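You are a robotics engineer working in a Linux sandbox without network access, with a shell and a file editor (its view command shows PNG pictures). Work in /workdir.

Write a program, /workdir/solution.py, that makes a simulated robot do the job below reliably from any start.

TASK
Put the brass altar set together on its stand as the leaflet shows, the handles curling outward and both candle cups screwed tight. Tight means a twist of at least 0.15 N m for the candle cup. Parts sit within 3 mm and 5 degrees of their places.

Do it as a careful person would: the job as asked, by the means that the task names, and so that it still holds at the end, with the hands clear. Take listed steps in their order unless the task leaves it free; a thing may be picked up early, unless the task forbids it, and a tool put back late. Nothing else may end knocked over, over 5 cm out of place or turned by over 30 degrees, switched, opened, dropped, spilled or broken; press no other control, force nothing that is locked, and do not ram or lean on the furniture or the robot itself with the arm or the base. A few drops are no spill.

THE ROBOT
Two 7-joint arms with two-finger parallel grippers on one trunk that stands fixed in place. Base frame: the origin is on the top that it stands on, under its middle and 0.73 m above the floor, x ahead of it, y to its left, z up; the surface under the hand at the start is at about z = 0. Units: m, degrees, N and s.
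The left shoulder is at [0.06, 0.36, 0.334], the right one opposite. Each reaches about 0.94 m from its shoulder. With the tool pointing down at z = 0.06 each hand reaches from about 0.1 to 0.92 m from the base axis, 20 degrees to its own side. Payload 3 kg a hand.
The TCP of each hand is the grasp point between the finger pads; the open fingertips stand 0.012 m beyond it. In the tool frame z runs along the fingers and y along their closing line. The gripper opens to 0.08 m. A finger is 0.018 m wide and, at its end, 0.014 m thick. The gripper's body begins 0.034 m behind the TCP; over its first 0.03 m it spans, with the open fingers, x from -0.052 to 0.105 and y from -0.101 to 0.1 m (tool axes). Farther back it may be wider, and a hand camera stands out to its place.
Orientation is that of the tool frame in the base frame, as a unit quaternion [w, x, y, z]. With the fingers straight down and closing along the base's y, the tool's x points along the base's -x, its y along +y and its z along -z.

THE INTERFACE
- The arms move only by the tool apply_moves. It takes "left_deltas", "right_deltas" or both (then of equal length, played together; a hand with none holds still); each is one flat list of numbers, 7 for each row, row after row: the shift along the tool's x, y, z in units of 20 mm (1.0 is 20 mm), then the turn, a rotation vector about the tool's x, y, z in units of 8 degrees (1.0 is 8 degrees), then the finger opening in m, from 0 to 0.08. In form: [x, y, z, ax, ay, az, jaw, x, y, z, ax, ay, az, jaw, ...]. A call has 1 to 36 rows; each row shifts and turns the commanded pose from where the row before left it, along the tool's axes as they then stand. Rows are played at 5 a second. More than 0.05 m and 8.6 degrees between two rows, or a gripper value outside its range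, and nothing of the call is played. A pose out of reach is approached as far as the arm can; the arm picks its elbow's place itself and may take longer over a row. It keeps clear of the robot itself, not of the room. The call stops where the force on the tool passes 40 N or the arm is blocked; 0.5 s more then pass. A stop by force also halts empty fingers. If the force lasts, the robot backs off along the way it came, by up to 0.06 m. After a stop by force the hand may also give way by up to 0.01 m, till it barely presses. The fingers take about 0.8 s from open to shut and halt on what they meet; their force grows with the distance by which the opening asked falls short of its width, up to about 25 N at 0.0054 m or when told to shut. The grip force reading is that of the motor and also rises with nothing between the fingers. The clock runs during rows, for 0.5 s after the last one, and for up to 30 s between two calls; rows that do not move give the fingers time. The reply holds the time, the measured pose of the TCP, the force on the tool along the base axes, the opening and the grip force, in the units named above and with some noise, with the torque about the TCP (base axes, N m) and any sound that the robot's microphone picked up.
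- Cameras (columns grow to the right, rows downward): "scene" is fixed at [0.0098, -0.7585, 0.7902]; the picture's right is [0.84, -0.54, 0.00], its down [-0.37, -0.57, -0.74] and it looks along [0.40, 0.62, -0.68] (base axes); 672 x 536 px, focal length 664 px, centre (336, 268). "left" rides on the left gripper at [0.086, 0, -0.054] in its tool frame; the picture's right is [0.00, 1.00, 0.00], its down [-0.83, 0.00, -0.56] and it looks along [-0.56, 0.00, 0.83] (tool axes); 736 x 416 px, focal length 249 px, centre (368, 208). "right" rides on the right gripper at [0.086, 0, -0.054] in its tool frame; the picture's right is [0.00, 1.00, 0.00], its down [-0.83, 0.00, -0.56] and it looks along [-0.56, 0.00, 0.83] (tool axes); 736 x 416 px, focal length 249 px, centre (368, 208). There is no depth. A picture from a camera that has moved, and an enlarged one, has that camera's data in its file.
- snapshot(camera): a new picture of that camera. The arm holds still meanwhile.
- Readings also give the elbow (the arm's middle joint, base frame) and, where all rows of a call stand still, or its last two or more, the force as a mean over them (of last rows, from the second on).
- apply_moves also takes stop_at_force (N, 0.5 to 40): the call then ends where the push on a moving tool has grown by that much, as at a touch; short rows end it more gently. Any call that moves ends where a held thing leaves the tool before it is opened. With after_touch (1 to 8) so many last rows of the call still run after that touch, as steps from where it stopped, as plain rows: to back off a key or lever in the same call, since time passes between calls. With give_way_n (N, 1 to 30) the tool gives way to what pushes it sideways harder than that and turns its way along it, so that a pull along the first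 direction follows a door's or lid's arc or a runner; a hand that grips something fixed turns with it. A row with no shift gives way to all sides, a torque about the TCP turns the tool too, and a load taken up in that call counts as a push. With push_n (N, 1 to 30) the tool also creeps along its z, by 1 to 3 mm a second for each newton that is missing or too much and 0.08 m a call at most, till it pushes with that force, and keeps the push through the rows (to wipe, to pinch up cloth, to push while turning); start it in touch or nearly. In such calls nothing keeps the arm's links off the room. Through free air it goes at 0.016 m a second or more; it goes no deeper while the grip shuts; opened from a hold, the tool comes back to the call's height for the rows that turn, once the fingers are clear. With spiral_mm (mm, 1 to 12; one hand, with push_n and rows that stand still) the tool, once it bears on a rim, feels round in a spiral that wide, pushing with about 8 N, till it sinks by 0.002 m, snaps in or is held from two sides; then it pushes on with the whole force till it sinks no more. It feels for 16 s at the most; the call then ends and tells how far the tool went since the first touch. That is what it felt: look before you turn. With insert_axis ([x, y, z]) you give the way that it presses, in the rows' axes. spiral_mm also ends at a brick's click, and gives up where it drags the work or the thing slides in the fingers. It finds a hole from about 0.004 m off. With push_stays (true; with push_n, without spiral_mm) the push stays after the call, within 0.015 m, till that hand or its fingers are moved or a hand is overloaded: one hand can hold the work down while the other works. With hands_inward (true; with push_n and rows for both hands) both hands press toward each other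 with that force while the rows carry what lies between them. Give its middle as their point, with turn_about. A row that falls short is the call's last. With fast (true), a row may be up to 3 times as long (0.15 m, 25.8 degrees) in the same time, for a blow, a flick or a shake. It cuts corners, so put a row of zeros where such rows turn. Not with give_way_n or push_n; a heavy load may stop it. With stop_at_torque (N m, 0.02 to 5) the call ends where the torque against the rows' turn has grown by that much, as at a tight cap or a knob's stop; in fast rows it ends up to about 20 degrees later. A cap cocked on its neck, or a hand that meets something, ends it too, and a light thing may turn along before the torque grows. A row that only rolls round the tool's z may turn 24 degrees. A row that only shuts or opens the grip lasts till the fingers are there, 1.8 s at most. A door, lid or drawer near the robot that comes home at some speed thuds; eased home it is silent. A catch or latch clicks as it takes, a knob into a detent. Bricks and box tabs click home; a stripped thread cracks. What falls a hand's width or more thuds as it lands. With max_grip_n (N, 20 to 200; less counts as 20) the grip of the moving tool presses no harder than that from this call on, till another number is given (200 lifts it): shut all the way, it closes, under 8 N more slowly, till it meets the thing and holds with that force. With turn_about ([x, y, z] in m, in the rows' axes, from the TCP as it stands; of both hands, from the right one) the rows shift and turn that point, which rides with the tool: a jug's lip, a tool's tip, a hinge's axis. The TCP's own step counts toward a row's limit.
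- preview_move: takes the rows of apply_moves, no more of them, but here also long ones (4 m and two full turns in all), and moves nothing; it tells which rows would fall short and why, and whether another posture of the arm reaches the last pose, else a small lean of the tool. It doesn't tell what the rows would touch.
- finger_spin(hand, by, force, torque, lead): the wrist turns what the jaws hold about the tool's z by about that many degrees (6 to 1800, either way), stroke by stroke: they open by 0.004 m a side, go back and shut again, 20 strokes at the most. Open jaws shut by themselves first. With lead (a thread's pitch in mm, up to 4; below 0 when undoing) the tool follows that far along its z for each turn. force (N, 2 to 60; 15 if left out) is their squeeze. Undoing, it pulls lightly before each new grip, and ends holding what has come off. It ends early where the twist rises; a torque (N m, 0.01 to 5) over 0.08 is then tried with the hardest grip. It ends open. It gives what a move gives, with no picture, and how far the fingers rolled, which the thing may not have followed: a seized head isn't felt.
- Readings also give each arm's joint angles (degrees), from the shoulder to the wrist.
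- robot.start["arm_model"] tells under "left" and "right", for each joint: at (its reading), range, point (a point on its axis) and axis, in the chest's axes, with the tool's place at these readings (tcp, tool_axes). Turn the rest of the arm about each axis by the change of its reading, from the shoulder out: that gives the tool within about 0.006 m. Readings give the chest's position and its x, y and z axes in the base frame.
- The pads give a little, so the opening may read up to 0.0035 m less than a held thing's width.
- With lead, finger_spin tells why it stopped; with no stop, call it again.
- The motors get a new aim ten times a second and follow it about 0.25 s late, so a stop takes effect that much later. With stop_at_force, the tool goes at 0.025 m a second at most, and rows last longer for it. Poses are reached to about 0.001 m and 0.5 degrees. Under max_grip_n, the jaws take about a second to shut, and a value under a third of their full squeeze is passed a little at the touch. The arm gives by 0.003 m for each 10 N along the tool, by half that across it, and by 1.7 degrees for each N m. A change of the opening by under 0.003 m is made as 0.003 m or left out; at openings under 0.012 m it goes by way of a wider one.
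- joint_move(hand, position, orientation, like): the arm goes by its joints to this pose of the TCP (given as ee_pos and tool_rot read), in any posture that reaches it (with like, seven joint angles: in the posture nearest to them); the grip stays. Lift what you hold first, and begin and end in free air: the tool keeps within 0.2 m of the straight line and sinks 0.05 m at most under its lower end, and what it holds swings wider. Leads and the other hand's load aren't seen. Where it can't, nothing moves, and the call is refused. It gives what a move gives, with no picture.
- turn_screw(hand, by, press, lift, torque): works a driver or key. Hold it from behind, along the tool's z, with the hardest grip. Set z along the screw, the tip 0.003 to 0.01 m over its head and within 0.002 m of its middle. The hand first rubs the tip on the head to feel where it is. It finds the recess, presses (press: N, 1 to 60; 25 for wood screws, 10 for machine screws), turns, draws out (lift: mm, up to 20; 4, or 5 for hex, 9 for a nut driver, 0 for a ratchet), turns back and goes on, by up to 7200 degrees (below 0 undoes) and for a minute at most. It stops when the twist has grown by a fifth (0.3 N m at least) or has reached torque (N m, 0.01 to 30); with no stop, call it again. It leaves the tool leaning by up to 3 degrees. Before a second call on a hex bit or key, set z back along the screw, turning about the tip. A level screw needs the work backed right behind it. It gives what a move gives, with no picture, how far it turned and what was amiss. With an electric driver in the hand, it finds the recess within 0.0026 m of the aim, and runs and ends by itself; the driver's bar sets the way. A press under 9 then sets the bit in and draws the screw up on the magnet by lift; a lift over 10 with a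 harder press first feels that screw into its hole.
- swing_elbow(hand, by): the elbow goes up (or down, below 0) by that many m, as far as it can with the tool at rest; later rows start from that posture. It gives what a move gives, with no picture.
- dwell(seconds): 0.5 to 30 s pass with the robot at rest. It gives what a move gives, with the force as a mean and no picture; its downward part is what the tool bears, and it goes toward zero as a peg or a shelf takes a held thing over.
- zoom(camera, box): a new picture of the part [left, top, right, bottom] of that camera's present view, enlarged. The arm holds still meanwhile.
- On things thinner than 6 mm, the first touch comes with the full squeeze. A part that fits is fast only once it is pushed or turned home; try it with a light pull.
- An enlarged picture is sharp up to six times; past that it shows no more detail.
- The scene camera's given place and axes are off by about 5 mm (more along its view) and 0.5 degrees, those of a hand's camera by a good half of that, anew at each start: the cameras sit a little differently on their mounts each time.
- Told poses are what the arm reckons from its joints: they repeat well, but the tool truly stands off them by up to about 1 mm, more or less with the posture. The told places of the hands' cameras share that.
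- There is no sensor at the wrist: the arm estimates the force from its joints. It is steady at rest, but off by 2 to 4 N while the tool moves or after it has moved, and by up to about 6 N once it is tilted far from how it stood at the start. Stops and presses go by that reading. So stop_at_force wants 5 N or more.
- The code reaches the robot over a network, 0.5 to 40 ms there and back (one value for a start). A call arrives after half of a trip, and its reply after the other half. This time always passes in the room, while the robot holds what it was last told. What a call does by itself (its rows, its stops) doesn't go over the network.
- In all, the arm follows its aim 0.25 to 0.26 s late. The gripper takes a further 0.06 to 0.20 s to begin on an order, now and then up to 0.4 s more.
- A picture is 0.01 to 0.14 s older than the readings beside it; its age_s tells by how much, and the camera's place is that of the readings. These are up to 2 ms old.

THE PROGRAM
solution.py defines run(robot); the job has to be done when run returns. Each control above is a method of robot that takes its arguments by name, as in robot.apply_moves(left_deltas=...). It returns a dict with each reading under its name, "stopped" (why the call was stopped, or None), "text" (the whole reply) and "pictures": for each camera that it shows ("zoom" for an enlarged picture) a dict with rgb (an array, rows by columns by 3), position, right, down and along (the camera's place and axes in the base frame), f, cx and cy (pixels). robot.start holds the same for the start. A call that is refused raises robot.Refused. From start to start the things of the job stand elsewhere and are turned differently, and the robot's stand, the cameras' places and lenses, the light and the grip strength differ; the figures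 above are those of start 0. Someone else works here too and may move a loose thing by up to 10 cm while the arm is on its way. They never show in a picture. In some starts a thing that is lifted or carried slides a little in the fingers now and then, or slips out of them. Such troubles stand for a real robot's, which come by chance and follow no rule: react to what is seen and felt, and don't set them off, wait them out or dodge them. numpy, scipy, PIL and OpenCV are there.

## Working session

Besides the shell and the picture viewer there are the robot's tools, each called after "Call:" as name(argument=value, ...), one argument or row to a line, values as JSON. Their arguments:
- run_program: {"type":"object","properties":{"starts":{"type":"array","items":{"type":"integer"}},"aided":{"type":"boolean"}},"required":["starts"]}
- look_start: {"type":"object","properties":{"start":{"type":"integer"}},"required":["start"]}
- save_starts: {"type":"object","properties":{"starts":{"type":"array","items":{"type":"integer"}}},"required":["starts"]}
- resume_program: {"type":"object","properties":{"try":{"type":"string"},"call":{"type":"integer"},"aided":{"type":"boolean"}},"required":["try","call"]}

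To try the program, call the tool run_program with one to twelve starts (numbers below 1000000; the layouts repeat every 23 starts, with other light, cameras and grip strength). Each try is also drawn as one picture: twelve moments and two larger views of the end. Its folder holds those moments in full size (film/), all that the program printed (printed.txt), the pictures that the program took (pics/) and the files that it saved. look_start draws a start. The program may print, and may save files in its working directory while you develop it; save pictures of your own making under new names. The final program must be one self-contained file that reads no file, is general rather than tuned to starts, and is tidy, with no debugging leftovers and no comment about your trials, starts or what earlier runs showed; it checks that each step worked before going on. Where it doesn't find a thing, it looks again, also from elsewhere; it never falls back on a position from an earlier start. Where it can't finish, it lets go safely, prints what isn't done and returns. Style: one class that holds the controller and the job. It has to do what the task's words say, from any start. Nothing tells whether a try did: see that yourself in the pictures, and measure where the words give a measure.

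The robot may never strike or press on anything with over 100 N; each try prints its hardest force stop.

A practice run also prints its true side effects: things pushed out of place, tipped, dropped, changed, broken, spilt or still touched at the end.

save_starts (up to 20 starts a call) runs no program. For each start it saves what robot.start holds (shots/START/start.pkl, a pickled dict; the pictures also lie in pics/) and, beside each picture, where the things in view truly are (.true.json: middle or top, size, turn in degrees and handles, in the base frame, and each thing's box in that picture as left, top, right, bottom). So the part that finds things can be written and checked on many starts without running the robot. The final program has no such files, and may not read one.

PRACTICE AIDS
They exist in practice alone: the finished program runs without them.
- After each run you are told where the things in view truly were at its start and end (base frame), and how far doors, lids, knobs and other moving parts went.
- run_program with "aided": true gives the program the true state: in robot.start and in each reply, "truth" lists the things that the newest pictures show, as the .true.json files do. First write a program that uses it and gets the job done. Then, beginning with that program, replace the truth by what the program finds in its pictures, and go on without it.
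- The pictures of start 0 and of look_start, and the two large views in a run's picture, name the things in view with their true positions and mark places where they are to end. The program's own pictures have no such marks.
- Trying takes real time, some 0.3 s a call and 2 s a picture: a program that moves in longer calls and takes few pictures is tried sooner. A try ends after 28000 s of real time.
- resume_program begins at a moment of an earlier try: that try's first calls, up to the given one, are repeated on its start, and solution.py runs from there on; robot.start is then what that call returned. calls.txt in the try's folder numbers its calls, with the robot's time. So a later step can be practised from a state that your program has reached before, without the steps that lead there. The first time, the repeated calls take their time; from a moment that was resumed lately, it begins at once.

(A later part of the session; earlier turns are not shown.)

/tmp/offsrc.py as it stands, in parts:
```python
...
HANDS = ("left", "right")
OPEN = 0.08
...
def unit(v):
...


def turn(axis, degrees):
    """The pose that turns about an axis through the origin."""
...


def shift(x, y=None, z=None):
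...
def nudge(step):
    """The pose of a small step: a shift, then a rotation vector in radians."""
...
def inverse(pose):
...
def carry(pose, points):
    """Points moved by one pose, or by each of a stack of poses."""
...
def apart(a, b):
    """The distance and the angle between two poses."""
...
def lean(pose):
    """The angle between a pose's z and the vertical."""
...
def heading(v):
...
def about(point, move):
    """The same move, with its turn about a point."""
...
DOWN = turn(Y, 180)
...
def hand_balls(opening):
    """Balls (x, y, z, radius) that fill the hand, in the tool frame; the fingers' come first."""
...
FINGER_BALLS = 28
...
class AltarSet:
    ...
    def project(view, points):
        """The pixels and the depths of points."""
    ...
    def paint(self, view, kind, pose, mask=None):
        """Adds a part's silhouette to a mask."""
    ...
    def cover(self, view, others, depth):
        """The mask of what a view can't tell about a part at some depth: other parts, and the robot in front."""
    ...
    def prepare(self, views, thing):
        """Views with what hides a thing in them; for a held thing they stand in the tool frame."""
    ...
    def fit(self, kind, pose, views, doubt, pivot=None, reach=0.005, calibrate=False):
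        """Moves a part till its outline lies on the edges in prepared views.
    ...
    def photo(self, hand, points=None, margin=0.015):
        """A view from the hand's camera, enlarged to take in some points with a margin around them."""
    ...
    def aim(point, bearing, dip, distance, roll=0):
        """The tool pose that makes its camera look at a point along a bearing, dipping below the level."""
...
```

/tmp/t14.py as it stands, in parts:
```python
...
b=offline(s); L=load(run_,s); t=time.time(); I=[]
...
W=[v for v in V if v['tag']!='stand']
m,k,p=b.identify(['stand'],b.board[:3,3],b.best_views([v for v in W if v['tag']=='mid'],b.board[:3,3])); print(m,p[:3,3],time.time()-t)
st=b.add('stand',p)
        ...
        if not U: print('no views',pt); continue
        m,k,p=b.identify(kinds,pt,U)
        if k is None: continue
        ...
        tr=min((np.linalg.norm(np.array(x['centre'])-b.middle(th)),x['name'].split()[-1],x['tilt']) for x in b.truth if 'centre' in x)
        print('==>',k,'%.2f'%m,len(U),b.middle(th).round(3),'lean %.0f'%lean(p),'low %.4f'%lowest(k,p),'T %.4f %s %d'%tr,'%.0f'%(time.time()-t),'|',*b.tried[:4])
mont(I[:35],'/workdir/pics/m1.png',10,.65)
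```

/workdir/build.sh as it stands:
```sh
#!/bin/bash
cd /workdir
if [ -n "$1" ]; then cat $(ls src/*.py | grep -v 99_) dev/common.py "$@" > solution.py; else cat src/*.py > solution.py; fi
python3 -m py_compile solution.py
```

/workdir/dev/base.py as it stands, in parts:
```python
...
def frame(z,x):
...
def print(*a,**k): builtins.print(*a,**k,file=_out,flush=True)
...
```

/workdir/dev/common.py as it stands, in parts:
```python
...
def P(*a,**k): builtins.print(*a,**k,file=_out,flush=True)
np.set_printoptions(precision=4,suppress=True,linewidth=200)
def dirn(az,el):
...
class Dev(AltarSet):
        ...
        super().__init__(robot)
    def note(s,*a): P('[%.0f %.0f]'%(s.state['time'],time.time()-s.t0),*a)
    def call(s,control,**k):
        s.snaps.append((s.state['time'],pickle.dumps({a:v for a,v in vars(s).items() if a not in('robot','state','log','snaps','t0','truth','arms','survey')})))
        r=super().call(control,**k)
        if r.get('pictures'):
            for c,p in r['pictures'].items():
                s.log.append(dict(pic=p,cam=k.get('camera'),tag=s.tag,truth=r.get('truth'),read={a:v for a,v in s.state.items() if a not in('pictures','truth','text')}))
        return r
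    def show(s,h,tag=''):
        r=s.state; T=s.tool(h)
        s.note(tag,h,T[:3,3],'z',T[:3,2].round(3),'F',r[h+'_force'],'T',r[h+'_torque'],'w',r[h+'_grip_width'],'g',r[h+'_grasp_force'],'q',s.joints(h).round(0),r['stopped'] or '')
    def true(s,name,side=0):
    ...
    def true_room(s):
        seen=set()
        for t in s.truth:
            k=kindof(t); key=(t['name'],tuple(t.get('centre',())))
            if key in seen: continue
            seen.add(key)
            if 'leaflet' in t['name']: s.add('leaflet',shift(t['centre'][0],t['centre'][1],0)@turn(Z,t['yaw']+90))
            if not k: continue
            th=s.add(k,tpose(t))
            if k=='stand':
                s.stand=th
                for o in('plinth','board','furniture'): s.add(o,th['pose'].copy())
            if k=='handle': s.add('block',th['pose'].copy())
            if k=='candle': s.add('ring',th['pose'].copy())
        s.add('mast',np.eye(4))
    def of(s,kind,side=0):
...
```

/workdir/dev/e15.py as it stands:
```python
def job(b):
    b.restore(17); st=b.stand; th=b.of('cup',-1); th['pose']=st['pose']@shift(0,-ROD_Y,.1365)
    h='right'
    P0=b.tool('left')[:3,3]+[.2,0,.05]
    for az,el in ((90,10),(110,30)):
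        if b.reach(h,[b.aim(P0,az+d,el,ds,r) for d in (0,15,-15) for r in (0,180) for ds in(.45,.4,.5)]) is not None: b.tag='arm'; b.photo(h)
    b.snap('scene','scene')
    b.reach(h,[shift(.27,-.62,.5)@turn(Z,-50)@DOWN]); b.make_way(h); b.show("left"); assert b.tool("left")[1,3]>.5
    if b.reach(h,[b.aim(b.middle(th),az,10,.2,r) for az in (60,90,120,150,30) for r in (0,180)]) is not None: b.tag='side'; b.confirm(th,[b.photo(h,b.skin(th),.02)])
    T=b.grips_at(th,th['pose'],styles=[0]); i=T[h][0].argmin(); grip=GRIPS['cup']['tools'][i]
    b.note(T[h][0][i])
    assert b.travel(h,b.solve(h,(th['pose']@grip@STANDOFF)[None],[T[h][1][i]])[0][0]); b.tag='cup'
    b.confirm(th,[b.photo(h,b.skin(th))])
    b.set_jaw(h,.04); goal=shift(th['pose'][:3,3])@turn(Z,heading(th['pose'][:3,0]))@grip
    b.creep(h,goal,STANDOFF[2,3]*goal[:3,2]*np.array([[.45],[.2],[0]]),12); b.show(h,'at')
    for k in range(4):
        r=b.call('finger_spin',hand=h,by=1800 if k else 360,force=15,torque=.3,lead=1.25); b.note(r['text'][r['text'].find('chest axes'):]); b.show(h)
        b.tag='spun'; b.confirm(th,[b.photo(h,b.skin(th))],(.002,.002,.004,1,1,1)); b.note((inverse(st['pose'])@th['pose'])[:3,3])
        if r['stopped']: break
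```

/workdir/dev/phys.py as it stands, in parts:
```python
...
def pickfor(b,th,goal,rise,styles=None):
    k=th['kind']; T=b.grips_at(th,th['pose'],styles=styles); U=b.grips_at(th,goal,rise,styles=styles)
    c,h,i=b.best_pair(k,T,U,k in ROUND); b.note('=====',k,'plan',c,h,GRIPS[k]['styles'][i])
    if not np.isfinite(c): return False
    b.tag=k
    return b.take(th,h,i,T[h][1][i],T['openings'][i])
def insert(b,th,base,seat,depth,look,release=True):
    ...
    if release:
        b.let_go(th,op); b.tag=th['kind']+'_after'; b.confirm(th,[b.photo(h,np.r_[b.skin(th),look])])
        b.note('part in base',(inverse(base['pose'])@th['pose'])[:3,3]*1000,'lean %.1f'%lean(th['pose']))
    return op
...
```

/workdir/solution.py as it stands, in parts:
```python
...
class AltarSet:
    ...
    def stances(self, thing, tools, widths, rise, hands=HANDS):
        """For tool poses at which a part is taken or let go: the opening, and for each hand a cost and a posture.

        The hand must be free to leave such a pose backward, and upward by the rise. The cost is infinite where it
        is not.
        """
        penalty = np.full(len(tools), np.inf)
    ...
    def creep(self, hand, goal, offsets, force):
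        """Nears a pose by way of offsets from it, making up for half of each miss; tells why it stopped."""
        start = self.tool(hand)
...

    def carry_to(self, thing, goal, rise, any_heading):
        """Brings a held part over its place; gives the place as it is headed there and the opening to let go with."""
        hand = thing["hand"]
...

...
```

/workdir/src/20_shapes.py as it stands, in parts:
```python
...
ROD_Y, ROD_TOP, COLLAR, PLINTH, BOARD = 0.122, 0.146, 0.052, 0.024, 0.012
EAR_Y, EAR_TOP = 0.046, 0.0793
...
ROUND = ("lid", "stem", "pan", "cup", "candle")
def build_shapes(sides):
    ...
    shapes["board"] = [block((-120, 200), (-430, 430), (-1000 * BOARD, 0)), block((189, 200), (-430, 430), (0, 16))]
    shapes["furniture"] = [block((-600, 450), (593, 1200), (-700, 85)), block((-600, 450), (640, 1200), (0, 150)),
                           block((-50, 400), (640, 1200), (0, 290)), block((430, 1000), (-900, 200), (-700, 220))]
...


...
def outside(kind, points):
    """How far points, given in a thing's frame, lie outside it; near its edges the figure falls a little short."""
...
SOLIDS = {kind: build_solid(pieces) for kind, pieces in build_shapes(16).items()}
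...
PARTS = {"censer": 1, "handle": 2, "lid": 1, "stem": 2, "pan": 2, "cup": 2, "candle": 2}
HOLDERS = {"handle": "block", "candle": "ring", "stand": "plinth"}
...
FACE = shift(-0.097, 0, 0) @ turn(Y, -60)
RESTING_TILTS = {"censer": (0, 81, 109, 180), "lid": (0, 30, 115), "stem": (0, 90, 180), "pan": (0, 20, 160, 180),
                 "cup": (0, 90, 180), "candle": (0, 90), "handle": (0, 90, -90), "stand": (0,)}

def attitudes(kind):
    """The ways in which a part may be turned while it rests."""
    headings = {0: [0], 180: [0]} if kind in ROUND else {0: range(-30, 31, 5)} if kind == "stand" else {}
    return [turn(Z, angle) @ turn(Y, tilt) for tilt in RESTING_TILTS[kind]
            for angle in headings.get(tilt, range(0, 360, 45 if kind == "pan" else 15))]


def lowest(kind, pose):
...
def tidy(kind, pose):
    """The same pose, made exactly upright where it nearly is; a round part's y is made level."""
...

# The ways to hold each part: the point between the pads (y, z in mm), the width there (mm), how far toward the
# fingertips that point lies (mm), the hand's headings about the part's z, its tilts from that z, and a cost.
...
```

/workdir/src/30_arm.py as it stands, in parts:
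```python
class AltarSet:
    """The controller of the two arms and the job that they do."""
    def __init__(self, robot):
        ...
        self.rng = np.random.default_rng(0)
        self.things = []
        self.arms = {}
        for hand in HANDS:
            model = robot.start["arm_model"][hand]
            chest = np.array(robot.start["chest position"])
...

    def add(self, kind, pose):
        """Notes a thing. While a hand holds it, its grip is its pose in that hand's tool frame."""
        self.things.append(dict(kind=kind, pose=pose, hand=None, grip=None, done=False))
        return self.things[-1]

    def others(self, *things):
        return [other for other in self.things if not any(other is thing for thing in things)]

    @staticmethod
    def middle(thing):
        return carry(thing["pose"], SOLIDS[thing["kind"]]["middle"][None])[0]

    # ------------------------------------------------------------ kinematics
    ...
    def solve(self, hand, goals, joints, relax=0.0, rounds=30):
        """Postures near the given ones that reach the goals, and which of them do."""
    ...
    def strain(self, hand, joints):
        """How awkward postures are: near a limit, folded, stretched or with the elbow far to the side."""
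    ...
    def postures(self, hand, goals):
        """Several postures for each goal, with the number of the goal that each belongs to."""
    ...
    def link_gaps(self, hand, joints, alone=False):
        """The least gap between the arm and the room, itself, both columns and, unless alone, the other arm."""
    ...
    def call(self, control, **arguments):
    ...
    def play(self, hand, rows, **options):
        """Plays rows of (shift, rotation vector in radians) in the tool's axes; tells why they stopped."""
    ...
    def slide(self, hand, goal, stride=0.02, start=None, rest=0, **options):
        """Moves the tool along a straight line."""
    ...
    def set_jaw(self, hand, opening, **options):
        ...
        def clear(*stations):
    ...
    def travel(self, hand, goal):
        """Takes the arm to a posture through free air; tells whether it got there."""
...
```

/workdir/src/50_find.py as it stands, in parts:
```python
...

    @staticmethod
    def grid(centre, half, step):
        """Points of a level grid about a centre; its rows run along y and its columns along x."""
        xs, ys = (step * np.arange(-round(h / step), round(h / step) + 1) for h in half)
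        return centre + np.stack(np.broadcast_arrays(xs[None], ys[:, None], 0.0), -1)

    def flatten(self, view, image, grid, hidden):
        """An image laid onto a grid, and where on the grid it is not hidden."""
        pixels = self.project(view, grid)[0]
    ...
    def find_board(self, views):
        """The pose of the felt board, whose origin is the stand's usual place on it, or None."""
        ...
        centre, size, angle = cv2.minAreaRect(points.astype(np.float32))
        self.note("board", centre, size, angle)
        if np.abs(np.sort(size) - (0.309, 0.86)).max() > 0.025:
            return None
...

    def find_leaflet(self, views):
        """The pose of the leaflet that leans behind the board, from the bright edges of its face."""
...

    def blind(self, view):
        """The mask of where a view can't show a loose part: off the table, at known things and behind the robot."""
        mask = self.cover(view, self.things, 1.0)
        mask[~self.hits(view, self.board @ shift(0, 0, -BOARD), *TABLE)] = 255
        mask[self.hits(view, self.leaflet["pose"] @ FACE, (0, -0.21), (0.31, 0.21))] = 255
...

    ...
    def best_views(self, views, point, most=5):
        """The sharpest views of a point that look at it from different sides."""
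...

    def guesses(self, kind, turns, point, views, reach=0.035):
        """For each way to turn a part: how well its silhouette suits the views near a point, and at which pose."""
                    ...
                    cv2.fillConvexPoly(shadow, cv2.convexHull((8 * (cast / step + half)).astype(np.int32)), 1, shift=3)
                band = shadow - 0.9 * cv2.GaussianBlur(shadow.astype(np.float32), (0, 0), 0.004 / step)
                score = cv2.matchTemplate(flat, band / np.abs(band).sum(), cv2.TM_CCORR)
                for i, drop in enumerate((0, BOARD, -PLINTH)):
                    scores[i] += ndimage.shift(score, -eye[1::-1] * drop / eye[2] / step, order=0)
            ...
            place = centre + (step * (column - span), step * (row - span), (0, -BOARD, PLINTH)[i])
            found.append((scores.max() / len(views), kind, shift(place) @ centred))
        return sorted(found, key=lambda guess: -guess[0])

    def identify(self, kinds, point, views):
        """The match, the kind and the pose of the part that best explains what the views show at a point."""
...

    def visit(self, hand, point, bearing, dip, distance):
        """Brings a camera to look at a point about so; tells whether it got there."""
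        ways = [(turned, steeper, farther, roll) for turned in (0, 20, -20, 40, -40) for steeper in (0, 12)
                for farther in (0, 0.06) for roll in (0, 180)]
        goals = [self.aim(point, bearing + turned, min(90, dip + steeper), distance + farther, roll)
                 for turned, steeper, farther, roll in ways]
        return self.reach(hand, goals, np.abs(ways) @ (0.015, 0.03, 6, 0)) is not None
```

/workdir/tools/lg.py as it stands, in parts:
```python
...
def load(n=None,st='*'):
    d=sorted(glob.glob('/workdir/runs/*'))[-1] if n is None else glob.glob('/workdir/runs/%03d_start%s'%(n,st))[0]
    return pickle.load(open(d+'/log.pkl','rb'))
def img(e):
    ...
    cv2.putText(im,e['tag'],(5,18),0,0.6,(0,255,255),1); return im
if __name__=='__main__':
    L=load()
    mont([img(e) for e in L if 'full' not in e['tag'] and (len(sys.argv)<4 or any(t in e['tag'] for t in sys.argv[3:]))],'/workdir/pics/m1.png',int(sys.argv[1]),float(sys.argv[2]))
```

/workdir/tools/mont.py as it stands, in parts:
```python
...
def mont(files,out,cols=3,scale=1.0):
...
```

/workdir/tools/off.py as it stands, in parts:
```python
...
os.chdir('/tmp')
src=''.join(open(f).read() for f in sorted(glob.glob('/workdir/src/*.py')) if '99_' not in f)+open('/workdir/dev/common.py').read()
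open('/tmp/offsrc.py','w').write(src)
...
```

View /workdir/pics/m1.png

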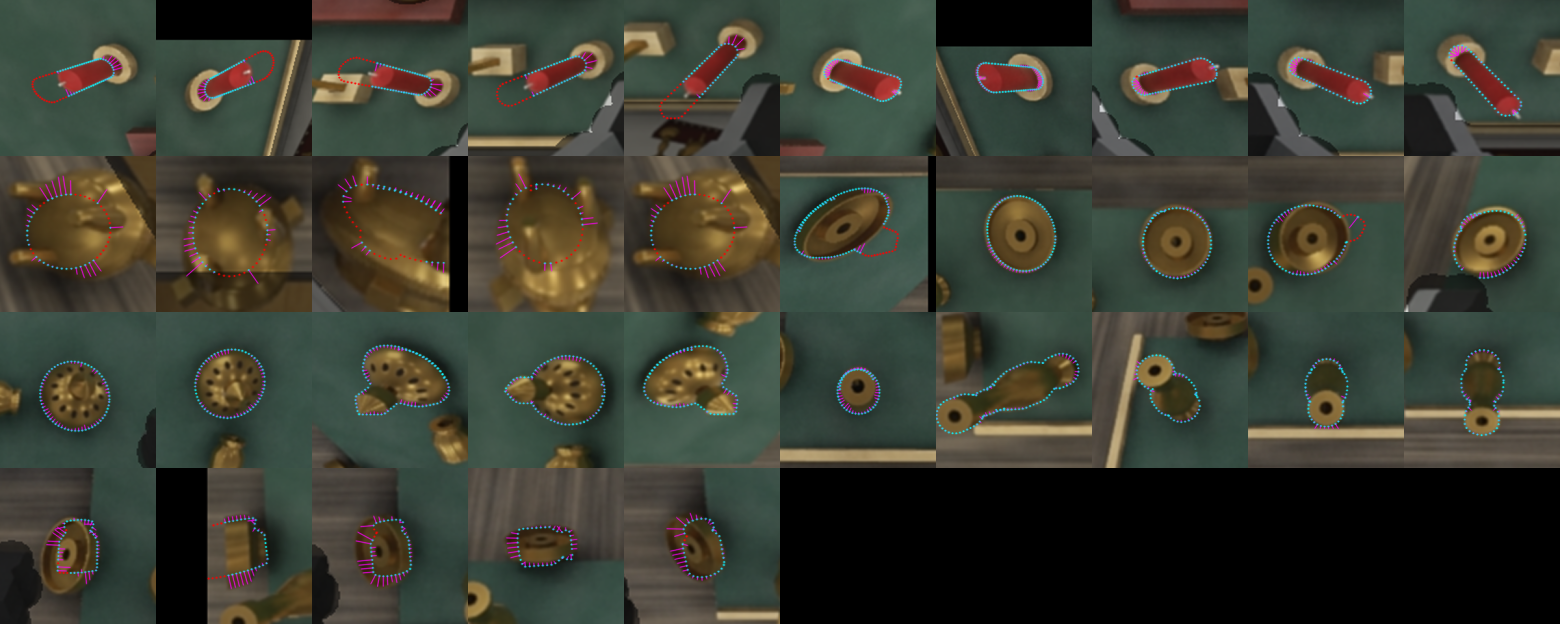

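```bash
cd /workdir && python3 - <<'EOF'
s=open('src/50_find.py').read()
a=s.index("    @staticmethod\n    def colour"); b=s.index("    @staticmethod\n    def hits")
s=s[:a]+'''    @staticmethod
    def colour(view, kind):
        """How much each pixel looks like a part of this kind, from 0 to 1."""
        if kind == "candle":
            return np.clip((view["red"] - 0.33) / 0.15, 0, 1)
        return np.clip((view["yellow"] - 0.002 * np.maximum(view["rgb"][..., 2] - 70, 0) - 0.27) / 0.2, 0, 1)

'''+s[b:]
s=s.replace('''                band = shadow - 0.9 * cv2.GaussianBlur(shadow.astype(np.float32), (0, 0), 0.004 / step)
                score = cv2.matchTemplate(flat, band / np.abs(band).sum(), cv2.TM_CCORR)
''','''                score = cv2.matchTemplate(flat, shadow.astype(np.float32), cv2.TM_CCORR) * unit(eye)[2]
''')
s=s.replace("scores.max() / len(views), kind","scores.max(), kind")
a=s.index("    def identify"); b=s.index("    def visit")
s=s[:a]+'''    def filling(self, kind, pose, views):
        """The area of a part's silhouettes that has its colour, and the area that should have it, in m2."""
        areas = np.zeros(2)
        for view in views:
            inside = (self.paint(view, kind, pose) > 0) & (view["blind"] == 0)
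            pixel_size = self.project(view, pose[:3, 3])[1] / view["f"]
            areas += np.array([self.colour(view, kind)[inside].sum(), inside.sum()]) * pixel_size ** 2
        return areas

    def identify(self, kinds, point, views):
        """The part that best explains what the views show at a point, with the measures of its fit."""
        guesses = []
        for kind in kinds:
            found = self.guesses(kind, attitudes(kind), point, views)
            if kind == "censer":
                turned = shift(-found[0][2][:3, 3]) @ found[0][2]
                found = self.guesses(kind, [turned @ turn(Z, roll) for roll in range(0, 360, 10)], point, views)
            guesses += found[:4]
        guesses.sort(key=lambda guess: -guess[0])
        fits = []
        self.tried = []
        for score, kind, pose in guesses[:6]:
            if not fits or score > 0.7 * guesses[0][0]:
                prepared = self.prepare(views, dict(kind=kind, pose=pose, hand=None))
                found = self.fit(kind, pose, prepared, (0.004, 0.004, 0.004, 15, 15, 15), reach=0.004)
                found = self.fit(kind, found["pose"], prepared, (0.003, 0.003, 0.003, 10, 10, 10), reach=0.002)
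                filled, whole = self.filling(kind, found["pose"], views)
                fits.append(dict(found, kind=kind, fill=filled / (whole + 1e-9), gain=2 * filled - whole))
                self.tried.append("%s%.0f %.0f/%.0f/%.2f" % (kind, lean(found["pose"]), score, fits[-1]["gain"] * 1e6 / 2.25, found["match"]))
        return max(fits, key=lambda found: found["gain"] * (1 + found["match"]))

'''+s[b:]
open('src/50_find.py','w').write(s)
s=open('src/20_shapes.py').read()
s=s.replace('"pan": (0, 20, 160, 180)','"pan": (0, 30, 150, 180)').replace('45 if kind == "pan" else 15','30 if kind == "pan" else 15')
open('src/20_shapes.py','w').write(s)
s=open('/tmp/t14.py').read()
s=s.replace("m,k,p=b.identify(['stand'],b.board[:3,3],b.best_views([v for v in W if v['tag']=='mid'],b.board[:3,3]));","r=b.identify(['stand'],b.board[:3,3],b.best_views([v for v in W if v['tag']=='mid'],b.board[:3,3])); m,p=r['match'],r['pose'];")
s=s.replace("m,k,p=b.identify(kinds,pt,U)","r=b.identify(kinds,pt,U); m,k,p=r['match'],r['kind'],r['pose']").replace("'%.2f'%m,len(U)","'%.2f fill %.2f'%(m,r['fill']),len(U)").replace("I[:35]","I[:60]")
open('/tmp/t14.py','w').write(s)
EOF
python3 /tmp/t14.py 21 21 | cut -c1-200
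```

```text
[115 0] board (0.3710000216960907, 0.14699998497962952) (0.8579999804496765, 0.3100000023841858) 90.0
leaflet [0.6415 0.145  0.    ] 0.33709049224853516
0.7823529411764706 [0.3355 0.145  0.0089] 2.072829008102417
left 0.9031322505800464 [0.335  0.1451 0.0118]
right 0.9153761061946902 [0.3354 0.145  0.0115]
2 3.7444512844085693
==> candle 0.79 fill 0.68 5 [0.45  0.305 0.05 ] lean 0 low 0.0120 T 0.0004 candle 0 4 | candle0 685/1164/0.79
==> candle 0.73 fill 0.71 5 [ 0.45  -0.015  0.049] lean 0 low 0.0116 T 0.0009 candle 0 4 | candle0 748/1330/0.73
10 4.616142511367798
==> censer 0.16 fill 0.88 4 [0.647 0.531 0.042] lean 82 low -0.0004 T 0.0228 censer 109 7 | censer81 5851/10249/0.14 censer82 5848/10119/0.16 censer83 5774/9977/0.16 censer82 5756/10015/0.16
==> pan 0.60 fill 0.94 5 [0.25  0.438 0.021] lean 2 low 0.0109 T 0.0012 pan 0 10 | pan2 4745/6304/0.60 pan178 4174/5361/0.56 pan16 3981/5625/0.43 pan23 3953/5284/0.38
==> lid 0.57 fill 0.91 5 [ 0.327 -0.152  0.037] lean 4 low 0.0086 T 0.0036 lid 0 13 | pan176 3705/4062/0.32 pan9 3603/4467/0.35 lid4 3538/5345/0.57 pan35 3352/4655/0.39
==> pan 0.80 fill 0.90 5 [ 0.46  -0.293  0.016] lean 36 low -0.0011 T 0.0011 pan 35 16 | pan36 2284/3570/0.80 pan36 2187/3575/0.80 pan144 2018/2822/0.76 cup89 2006/2243/0.17
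==> stem 0.72 fill 0.87 5 [ 0.483 -0.216  0.044] lean 1 low 0.0111 T 0.0013 stem 0 18 | stem1 2272/3536/0.72 cup2 1941/2499/0.45 stem178 1902/1904/0.34 cup175 1843/1976/0.43
==> stem 0.75 fill 0.88 5 [0.294 0.352 0.045] lean 1 low 0.0118 T 0.0006 stem 0 21 | stem1 2531/3826/0.75 stem178 2140/2193/0.38 cup5 2025/2732/0.47 cup179 1932/2154/0.47
==> cup 0.79 fill 0.85 5 [0.456 0.604 0.017] lean 179 low -0.0010 T 0.0011 cup 180 24 | cup179 1234/1739/0.79 cup91 1129/1668/0.42 cup2 1084/1898/0.49 cup92 1064/1610/0.37
==> cup 0.54 fill 0.87 5 [ 0.39  -0.146  0.026] lean 90 low 0.0114 T 0.0008 cup 90 27 | stem92 1763/2164/0.18 cup89 1733/2132/0.52 cup90 1644/2012/0.55 cup90 1540/1810/0.38
==> handle 0.67 fill 0.77 5 [0.45  0.062 0.049] lean 0 low 0.0144 T 0.0007 handle 0 29 | handle1 700/1103/0.67 handle0 565/1103/0.67 handle1 556/1096/0.67
==> handle 0.61 fill 0.74 5 [0.45  0.228 0.049] lean 1 low 0.0136 T 0.0022 handle 0 32 | handle1 559/915/0.61 handle1 410/922/0.61
```

```bash
cd /workdir && python3 - <<'EOF'
s=open('src/20_shapes.py').read()
a=s.index("# The ways to hold each part:")
s=s[:a]+'''# Where each part goes: what it sits on, its height there, how deep it engages, and the parts to aim by.
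SEATS = {
    "censer": ("stand", 0.0172, 0.007, ("stand",)),
    "handle": ("censer", 0.066, 0.0133, ("censer",)),
    "lid": ("censer", 0.0947, 0.0085, ("censer",)),
    "stem": ("stand", COLLAR, 0.094, ("stand",)),
    "pan": ("stand", 0.118, 0.028, ("stand", "stem")),
    "cup": ("stand", 0.137, 0.009, ("stand", "pan", "stem")),
    "candle": ("stand", 0.151, 0.019, ("cup", "pan", "stand")),
}
CUP_HOME, PITCH, TWIST = 0.134, 1.25, 0.3

# The ways to hold each part: the point between the pads (y, z in mm), the width there (mm), how far toward the
# fingertips that point lies (mm), the hand's headings about the part's z, its tilts from that z, and a cost.
ALL_ROUND = range(0, 360, 15)
FINE = (*ALL_ROUND, -7.5, 7.5, 172.5, 187.5)
CUP_TILTS = (0, 15, 30, 40, 50, 60, 75, 90, 105, 120, 130, 140, 150)
HOLDS = {
    "censer": [((0, 89.7), 51, 3, ALL_ROUND, (0, 10, 20, 60, 70, 80, 90), 0)],
    "lid": [((0, 40), 19, 4, ALL_ROUND, (0, 15, 30, 45, 60, 75, 90, 105, 120), 0)],
    "stem": [((0, 62), 24, 4, ALL_ROUND, (0, 15, 30), 0),
             ((0, 26), 33, 4, FINE, (45, 60, 75, 90, 105, 120, 135), 0.5),
             ((0, 26), 33, 8, FINE, (45, 60, 75, 90, 105, 120, 135), 2)],
    "pan": [((0, 13), 56, 4, ALL_ROUND, (0, 10, 20, 30, 45, 60, 75, 90, 105, 120, 135, 150, 165, 180), 0)],
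    "cup": [((0, 26), 28.5, 4, FINE, CUP_TILTS, 0), ((0, 26), 28.5, 8, FINE, CUP_TILTS, 2),
            ((0, 18), 28.5, 6, FINE, CUP_TILTS[4:], 2), ((0, 33), 28.5, 6, FINE, CUP_TILTS[4:9], 2)],
    "candle": [((0, 54), 16, 3, ALL_ROUND, (0, 15, 30), 0), ((0, 48), 16, 7, FINE, (45, 60, 75, 90), 0.3)],
    "handle": [((-1, 45), 6, 3, (90, 270), (0, 15, 30, 45, 60, 90), 0),
               ((-1.3, 35), 11.4, 10.5, (0, 180), (60, 75, 90), 1)],
}


def build_grips(kind):
    """Tool poses in the part's frame, with their widths, costs and styles; a style's grips differ only in heading."""
    rows = []
    for number, ((y, z), width, depth, angles, tilts, cost) in enumerate(HOLDS[kind]):
        balls = hand_balls(width / 1000 + 0.01)
        for tilt in sorted({*tilts, *(-tilt for tilt in tilts)}):
            for angle in angles:
                tool = shift(0, y / 1000, z / 1000) @ turn(Z, angle) @ turn(Y, tilt) @ DOWN @ shift(0, 0, -depth / 1000)
                if (outside(kind, carry(tool, balls[:, :3])) - balls[:, 3]).min() > -0.001:
                    rows.append((tool, width / 1000, cost + min(abs(tilt), 90) / 60, 1000 * number + tilt, cost >= 2))
    return dict(zip(("tools", "widths", "costs", "styles", "spare"), map(np.array, zip(*rows))))


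GRIPS = {kind: build_grips(kind) for kind in HOLDS}
STANDOFF = shift(0, 0, -0.07)
'''
open('src/20_shapes.py','w').write(s)

s=open('src/30_arm.py').read()
s=s.replace('''        self.things = []
''','''        self.things = []
        self.board = self.leaflet = self.stand = None
        self.working = None
''')
s=s.replace('''    def add(self, kind, pose):
        """Notes a thing. While a hand holds it, its grip is its pose in that hand's tool frame."""
        self.things.append(dict(kind=kind, pose=pose, hand=None, grip=None, done=False))
        return self.things[-1]
''','''    def add(self, kind, pose):
        """Notes a thing. While a hand holds it, its grip is its pose in that hand's tool frame; once it sits on
        the stand, its side is 1 for the left, -1 for the right or 0."""
        thing = dict(kind=kind, pose=pose, hand=None, grip=None, side=None, holder=None)
        self.things.append(thing)
        if kind in HOLDERS and lean(pose) < 15:
            thing["holder"] = self.add(HOLDERS[kind], pose)
        return thing

    def forget(self, thing):
        self.things = self.others(thing, thing["holder"])
''')
s+='''
    def work_with(self, hand):
        """Parks the other arm; tells whether it is out of the way."""
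        other = HANDS[hand == "left"]
        side = 1 if other == "left" else -1
        rests = [shift(0.27, side * 0.62, height) @ turn(Z, side * 50) @ DOWN for height in (0.5, 0.56)]
        if min(apart(self.tool(other), rest)[0] for rest in rests) > 0.02 and self.reach(other, rests, (0, 1)) is None:
            return False
        self.working = hand
        return True
'''
open('src/30_arm.py','w').write(s)

s=open('src/50_find.py').read()
s=s.replace('''        self.note("board", centre, size, angle)
''','')
a=s.index("    def visit(self")
s=s[:a]+'''    def visit(self, hand, point, bearing, dip, distance):
        """Brings a camera to look at a point about so; tells whether it got there."""
        ways = [(turned, steeper, farther, roll) for turned in (0, 20, -20, 40, -40) for steeper in (0, 12)
                for farther in (0, 0.06) for roll in (0, 180)]
        goals = [self.aim(point, bearing + turned, min(90, dip + steeper), distance + farther, roll)
                 for turned, steeper, farther, roll in ways]
        return self.work_with(hand) and self.reach(hand, goals, np.abs(ways) @ (0.015, 0.03, 6, 0)) is not None

    def close_views(self, point, size, dips=(88, 52, 52), hands=None):
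        """Enlarged views of a point from several sides."""
        views = []
        hands = hands or sorted(HANDS, key=lambda hand: np.linalg.norm(self.arms[hand]["points"][0] - point)
                                - 0.35 * (hand == self.working))
        for hand in hands:
            first = heading(point - self.arms[hand]["points"][0]) + self.rng.uniform(-15, 15)
            for bearing, dip in zip(first + np.array([0, 55, -55, 180, 120, -120]), 2 * tuple(dips)):
                if len(views) < len(dips) and self.visit(hand, point, bearing, dip, 0.24):
                    views.append(self.photo(hand, [point], size))
        return views

    def find_room(self):
        """Finds the board from high above, and so what stands around it."""
        self.add("mast", np.eye(4))
        unknown = self.add("unknown", shift(0.35, 0, 0.3))
        for hand in HANDS:
            self.slide(hand, shift(0, 0, max(0.02, 0.42 - self.tool(hand)[2, 3])) @ self.tool(hand), stride=0.04)
        views = []
        for x, dip in ((0.38, 88), (0.3, 70), (0.48, 70)):
            for hand, y in (("left", 0.08), ("left", 0.42), ("right", -0.08), ("right", -0.42)):
                if self.visit(hand, (x, y, 0), 0, dip, 0.46):
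                    views.append(self.photo(hand))
            self.board = self.find_board(views)
            if self.board is not None:
                self.add("board", self.board)
                self.add("furniture", self.board)
                self.leaflet = self.add("leaflet", self.find_leaflet(views))
                unknown["pose"] = self.board @ shift(-0.05, 0, 0.15)
                return views
        return None

    def find_stand(self, views):
        """The pose of the stand near the board's middle, or None."""
        point = self.board[:3, 3] + 0.04 * Z
        for view in views:
            view["blind"] = self.blind(view, [])
        views = self.best_views(views, point)
        found = self.identify(["stand"], point, views, reach=0.12) if views else None
        return tidy("stand", found["pose"]) if found and found["fill"] > 0.6 else None

    def calibrate(self, hand):
        """Measures how a camera sits on its hand from views of the stand; gives the wide views taken meanwhile."""
        wide, close = [], []
        for bearing, dip in ((0, 88), (180, 55), (0, 50), (90, 55), (-90, 55)):
            if self.visit(hand, self.stand["pose"][:3, 3] + 0.04 * Z, bearing, dip, 0.28):
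                wide.append(self.photo(hand))
                close.append(self.photo(hand, self.skin(self.stand), 0.03))
        found = self.fit("stand", self.stand["pose"], self.prepare(close, self.stand), (0.01, 0.01, 0.003, 0.3, 0.3, 3),
                         reach=0.006, calibrate=True)
        self.note("calibrated", hand, len(close), "%.2f" % found["match"], found["pose"][:3, 3], found["mount"][:3, 3] * 1000)
        if len(close) < 3 or found["match"] < 0.65:
            return None
        self.mount[hand] = self.mount[hand] @ found["mount"]
        self.move_stand(tidy("stand", found["pose"]) @ inverse(self.stand["pose"]))
        return wide

    def side_views(self, hand, turned=0):
        """Wide views of the table on a hand's side of the stand."""
        side = 1 if hand == "left" else -1
        point = carry(self.board, np.array([(0.08, side * 0.36, 0.02)]))[0]
        return [self.photo(hand) for bearing, dip in ((0, 88), (0, 55), (side * 90, 55), (180, 60))
                if self.visit(hand, point, bearing + turned, dip, 0.32)]

    def survey(self):
        """Finds the board, the stand and the parts; tells whether the first two were found."""
        views = self.find_room()
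        if views is None:
            return False
        for hand in ("right", "left"):
            for attempt in range(3):
                if attempt or self.stand is None:
                    self.relocate_stand(views if not attempt else None)
                wide = self.calibrate(hand) if self.stand else None
                if wide:
                    break
            else:
                return False
            views += wide + self.side_views(hand)
        self.things = [thing for thing in self.things if thing["kind"] != "unknown"]
        self.take_stock(views)
        return True

    def move_stand(self, move):
        """Moves the stand and all that sits on it in the robot's picture of the room."""
        for thing in (self.stand, self.stand["holder"], *(thing for thing in self.things if thing["side"] is not None)):
            thing["pose"] = move @ thing["pose"]

    def relocate_stand(self, views=None):
        """Finds the stand, from new views unless some are given."""
        point = self.board[:3, 3] + 0.04 * Z
        views = views or [self.photo(self.working) for bearing, dip in ((0, 88), (0, 60), (180, 65))
                          if self.visit(self.working, point, bearing + self.rng.uniform(-30, 30), dip, 0.4)]
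        pose = self.find_stand(views)
        if pose is not None and self.stand is None:
            self.stand = self.add("stand", pose)
        elif pose is not None:
            self.move_stand(pose @ inverse(self.stand["pose"]))

    def missing(self):
        return [kind for kind, count in PARTS.items() if sum(thing["kind"] == kind for thing in self.things) < count]

    def take_stock(self, views):
        """Notes the missing parts that wide views show, and looks more closely at those that aren't clear."""
        for view in views:
            view.update(pose=view["tool"] @ self.mount[view["hand"]])
            view.update(blind=self.blind(view, self.things))
        doubtful = []
        for family in (["candle"], [kind for kind in PARTS if kind != "candle"]):
            kinds = [kind for kind in family if kind in self.missing()]
            for point in self.spots(views, kinds) if kinds else []:
                chosen = self.best_views(views, point)
                if chosen and all(outside(thing["kind"], carry(inverse(thing["pose"]), point[None]))[0] > 0.003
                                  for thing in self.things if thing["kind"] in PARTS):
                    found = self.identify(kinds, point, chosen)
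                    self.note("spot", point.round(3), found["kind"], "%.2f %.2f" % (found["match"], found["fill"]), len(chosen), *self.tried[:3])
                    thing = self.add(found["kind"], tidy(found["kind"], found["pose"]))
                    if found["match"] < 0.45 or len(chosen) < 3:
                        doubtful.append(thing)
        for thing in doubtful:
            self.inspect(thing)
        for kind, count in PARTS.items():
            if sum(thing["kind"] == kind for thing in self.things) > count:
                for thing in self.loose(kind):
                    self.inspect(thing)

    def loose(self, *kinds):
        return [thing for thing in self.things if thing["kind"] in kinds and thing["side"] is None and not thing["hand"]]

    def search(self):
        """Looks over the table for the parts that are missing, again and from elsewhere if need be."""
        for turned in (0, 45, -45):
            views = []
            for hand in sorted(HANDS, key=lambda hand: hand != self.working):
                if self.missing():
                    views += [self.photo(hand) for bearing, dip in ((0, 88), (0, 60), (180, 60))
                              if self.visit(hand, self.board[:3, 3] + 0.05 * X, bearing + turned, dip, 0.38)]
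                    views += self.side_views(hand, turned)
                    self.audit(views)
                    self.take_stock(views)

    def audit(self, views):
        """Forgets the loose parts that views show to be gone from their places; tells whether there were any."""
        gone = []
        views = [dict(view, blind=self.blind(view, [thing for thing in self.things if thing["kind"] in ("block", "ring")
                                                    or thing["side"] is not None or thing["hand"]])) for view in views]
        for thing in self.loose(*PARTS):
            filled, whole = self.filling(thing["kind"], thing["pose"], self.best_views(views, self.middle(thing), 3))
            if whole > 1.5e-4 and filled < 0.5 * whole:
                self.note("gone", thing["kind"], self.middle(thing), filled / whole)
                gone.append(thing)
                self.forget(thing)
        return bool(gone)

    def inspect(self, thing):
        """Looks closely at a loose part and notes it anew; gives it, or None where no part is clearly seen there."""
        point = self.middle(thing)
        views = self.close_views(point, 0.1 if thing["kind"] == "censer" else 0.07)
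        self.forget(thing)
        for view in views:
            view["blind"] = self.blind(view, self.things)
        kinds = ["candle"] if thing["kind"] == "candle" else [kind for kind in PARTS if kind != "candle"]
        kinds = [kind for kind in kinds if sum(other["kind"] == kind and other["side"] is not None
                                               for other in self.things) < PARTS[kind]]
        found = self.identify(kinds, point, views) if len(views) > 1 else None
        self.note("inspect", thing["kind"], point.round(3), len(views), *((found["kind"], "%.2f %.2f" % (found["match"], found["fill"]), found["pose"][:3, 3], "lean %.1f" % lean(found["pose"]), *self.tried[:3]) if found else ()))
        if found is None or found["match"] < 0.45 or found["fill"] < 0.65:
            return None
        return self.add(found["kind"], tidy(found["kind"], found["pose"]))
'''
s=s.replace("def blind(self, view):","def blind(self, view, known):").replace("mask = self.cover(view, self.things, 1.0)\n        mask[~","mask = self.cover(view, known, 1.0)\n        mask[~")
s=s.replace("def guesses(self, kind, turns, point, views, reach=0.035):","def guesses(self, kind, turns, point, views, reach):")
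s=s.replace("def identify(self, kinds, point, views):","def identify(self, kinds, point, views, reach=0.035):").replace("attitudes(kind), point, views)","attitudes(kind), point, views, reach)")
s=s.replace('''                found = self.guesses(kind, [turned @ turn(Z, roll) for roll in range(0, 360, 10)], point, views)''','''                found = self.guesses(kind, [turned @ turn(Z, roll) for roll in range(0, 360, 10)], point, views, reach)''')
s=s.replace("prepared = self.prepare(views, dict(kind=kind, pose=pose, hand=None))","prepared = self.prepare(views, dict(kind=kind, pose=pose, hand=None))")
open('src/50_find.py','w').write(s)
EOF
cat > src/60_handle.py <<'EOF'

    # ------------------------------------------------------------ choosing grips

    def stances(self, thing, tools, widths, rise, hands=HANDS):
        """For tool poses at which a part is taken or let go: the opening, and for each hand a cost and a posture.

        The hand must be free to leave such a pose backward, and upward by the rise. The cost is infinite where it
        is not.
        """
        penalty = np.full(len(tools), np.inf)
        openings = np.zeros(len(tools))
        ways = [tools @ shift(0, 0, share * STANDOFF[2, 3]) for share in (0, 0.33, 0.67, 1)]
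        ways += [shift(0, 0, share * rise) @ tools for share in (0.33, 0.67, 1)]
        for slack, extra in ((0.018, 0.0), (0.01, 0.7), (0.006, 2.0)):
            for width in np.unique(widths):
                balls = hand_balls(min(OPEN, width + slack))
                balls[FINGER_BALLS:, 3] += 0.003
                some = np.flatnonzero((widths == width) & (tools[:, 2, 2] < 0.1) & (penalty > extra))
                gap = np.full(len(some), 0.04)
                for way in ways:
                    if len(some):
                        gap = np.minimum(gap, self.gaps(carry(way[some], balls[:, :3]), balls[:, 3], [thing]))
                        some, gap = some[gap > 0.0008], gap[gap > 0.0008]
                cost = extra + 1.5 * np.clip(1 - gap / 0.008, 0, 1) ** 2
                some, cost = some[cost < penalty[some]], cost[cost < penalty[some]]
                penalty[some], openings[some] = cost, min(OPEN, width + slack)
        found = dict(openings=openings)
        for hand in hands:
            costs, best = np.full(len(tools), np.inf), np.zeros((len(tools), 7))
            found[hand] = costs, best
            wrists = np.linalg.norm(tools[:, :3, 3] - 0.2 * tools[:, :3, 2] - self.arms[hand]["points"][1], axis=1)
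            some = np.flatnonzero(np.isfinite(penalty) & (wrists < 0.85))
            index, joints = self.postures(hand, tools[some]) if len(some) else ([], [])
            if not len(index):
                continue
            index = some[index]
            cost = penalty[index]
            for way, weight in ((ways[0], 1.0), (ways[3], 0.25), (ways[-1], 0.25)):
                near, reached = self.solve(hand, way[index], joints, rounds=6)
                gap = self.link_gaps(hand, near, alone=True)
                cost = cost + weight * (self.strain(hand, near) + 2 * np.clip(1 - gap / 0.04, 0, 1))
                cost[~reached | (gap < 0.01)] = np.inf
            order = np.argsort(-cost)
            costs[index[order]], best[index[order]] = cost[order], joints[order]
        return found

    def station(self, thing, pose, rise, wanted):
        """A place where a part is taken or put down, with the stances of the wanted ones of its grips there."""
        grips = GRIPS[thing["kind"]]
        tools = pose @ grips["tools"]
        tools[~wanted, :3, :3] = np.eye(3)
        return dict(self.stances(thing, tools, grips["widths"], rise), pose=pose)

    def best_grips(self, kind, start, end, any_heading):
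        """The costs, hands and numbers of the grips that serve best to bring a part from one station to another."""
        grips = GRIPS[kind]
        styles = np.unique(grips["styles"], return_inverse=True)[1]
        ranked = []
        for hand in HANDS:
            after = end[hand][0]
            if any_heading:
                after = ndimage.minimum(after, styles, np.arange(styles.max() + 1))[styles]
            total = start[hand][0] + after + grips["costs"] + 0.2 * (hand != self.working)
            ranked += [(total[i], hand, i) for i in np.argsort(total)[:3]]
        return sorted(ranked)

    def free_spots(self, thing, count):
        """Roomy points on the board, away from each other."""
        points = carry(self.board, self.grid((0.035, 0, 0), (0.11, 0.38), 0.02).reshape(-1, 3))
        room = np.full(len(points), 0.12)
        for other in self.others(thing):
            if other["kind"] not in ("board", "furniture", "leaflet", "mast", "stand"):
                local = carry(inverse(other["pose"]), points + 0.01 * Z)
                room = np.minimum(room, outside(other["kind"], local))
        reach = np.min([np.linalg.norm((points - self.arms[hand]["points"][0])[:, :2], axis=1) for hand in HANDS], 0)
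        worth = room + 0.3 * np.minimum(reach, 0.4) - 0.03 * np.linalg.norm(points - self.middle(thing), axis=1)
        worth[room < np.linalg.norm(SOLIDS[thing["kind"]]["half"][:2]) + 0.015] = -np.inf
        spots = []
        while len(spots) < count and np.isfinite(worth.max()):
            spots.append(points[worth.argmax()])
            worth[np.linalg.norm(points - spots[-1], axis=1) < 0.07] = -np.inf
        return spots

    def rests(self, thing, lying, count):
        """Poses in which a part can be left on free spots: upright, or lying in several directions."""
        kind = thing["kind"]
        tilt = LYING.get(kind) if lying else None if kind in HOLDERS else 0
        turns = [] if tilt is None else [turn(Z, angle) @ turn(Y, tilt) @ shift(-SOLIDS[kind]["middle"])
                                         for angle in (range(0, 360, 45) if lying else [0])]
        return [shift(spot - lowest(kind, turned) * Z) @ turned for spot in self.free_spots(thing, count)
                for turned in turns]

    def clearing(self, thing):
        """How far a part has to rise to be clear of what is around it."""
        rises = np.array([0.06, 0.09, 0.12])
        gaps = self.gaps(self.skin(thing) + rises[:, None, None] * Z, np.zeros(1), [thing])
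        return rises[(gaps > 0.012).argmax()]

    def plan(self, thing, seat):
        """The first leg of the easiest way to bring a part to its seat, with new grips on free spots if need be:
        the station where it is, the pose where that leg ends and the grips to try; or None."""
        kind = thing["kind"]
        grips = GRIPS[kind]
        rise = SEATS[kind][2] + 0.025
        for spare in (False, True):
            wanted = spare | ~grips["spare"]
            stations = [self.station(thing, thing["pose"], self.clearing(thing), wanted)]
            takes = np.isfinite(np.minimum(*(stations[0][hand][0] for hand in HANDS)))
            if not takes.any():
                continue
            wanted = ~grips["spare"] | np.isin(grips["styles"], grips["styles"][takes])
            end = self.station(thing, seat, rise, wanted)
            for lying, count, enough in ((False, 0, 4.5), (False, 3, 12), (True, 2, 20), (True, 5, np.inf)):
                stations += [self.station(thing, pose, 0.05, wanted) for pose in self.rests(thing, lying, count)]
                legs = np.array([[self.best_grips(kind, a, b, True)[0][0] + 2.5 for b in stations] for a in stations])
                costs = np.array([self.best_grips(kind, a, end, kind in ROUND)[0][0] for a in stations])
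                direct = costs[0]
                for _ in range(2):
                    costs = np.minimum(costs, (legs + costs).min(1))
                self.note("plan", kind, spare, len(stations), "%.1f %.1f" % (direct, costs[0]))
                if costs[0] < enough:
                    after = end if direct <= costs[0] else stations[(legs[0] + costs).argmin()]
                    ranked = self.best_grips(kind, stations[0], after, kind in ROUND or after is not end)
                    return stations[0], after["pose"], [way[1:] for way in ranked if np.isfinite(way[0])]
        return None

    # ------------------------------------------------------------ taking and putting down

    def skin(self, thing):
        pose = self.tool(thing["hand"]) @ thing["grip"] if thing["hand"] else thing["pose"]
        return carry(pose, SOLIDS[thing["kind"]]["skin"])

    def measure(self, thing, views, doubt):
        """The fit of a thing that stands about where it is thought to."""
        found = self.fit(thing["kind"], thing["pose"], self.prepare(views, thing), doubt)
        self.note("measure", thing["kind"], "%.2f" % found["match"], found["count"], (found["pose"] - thing["pose"])[:3, 3] * 1000, "%.1f" % apart(thing["pose"], found["pose"])[1])
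        return found

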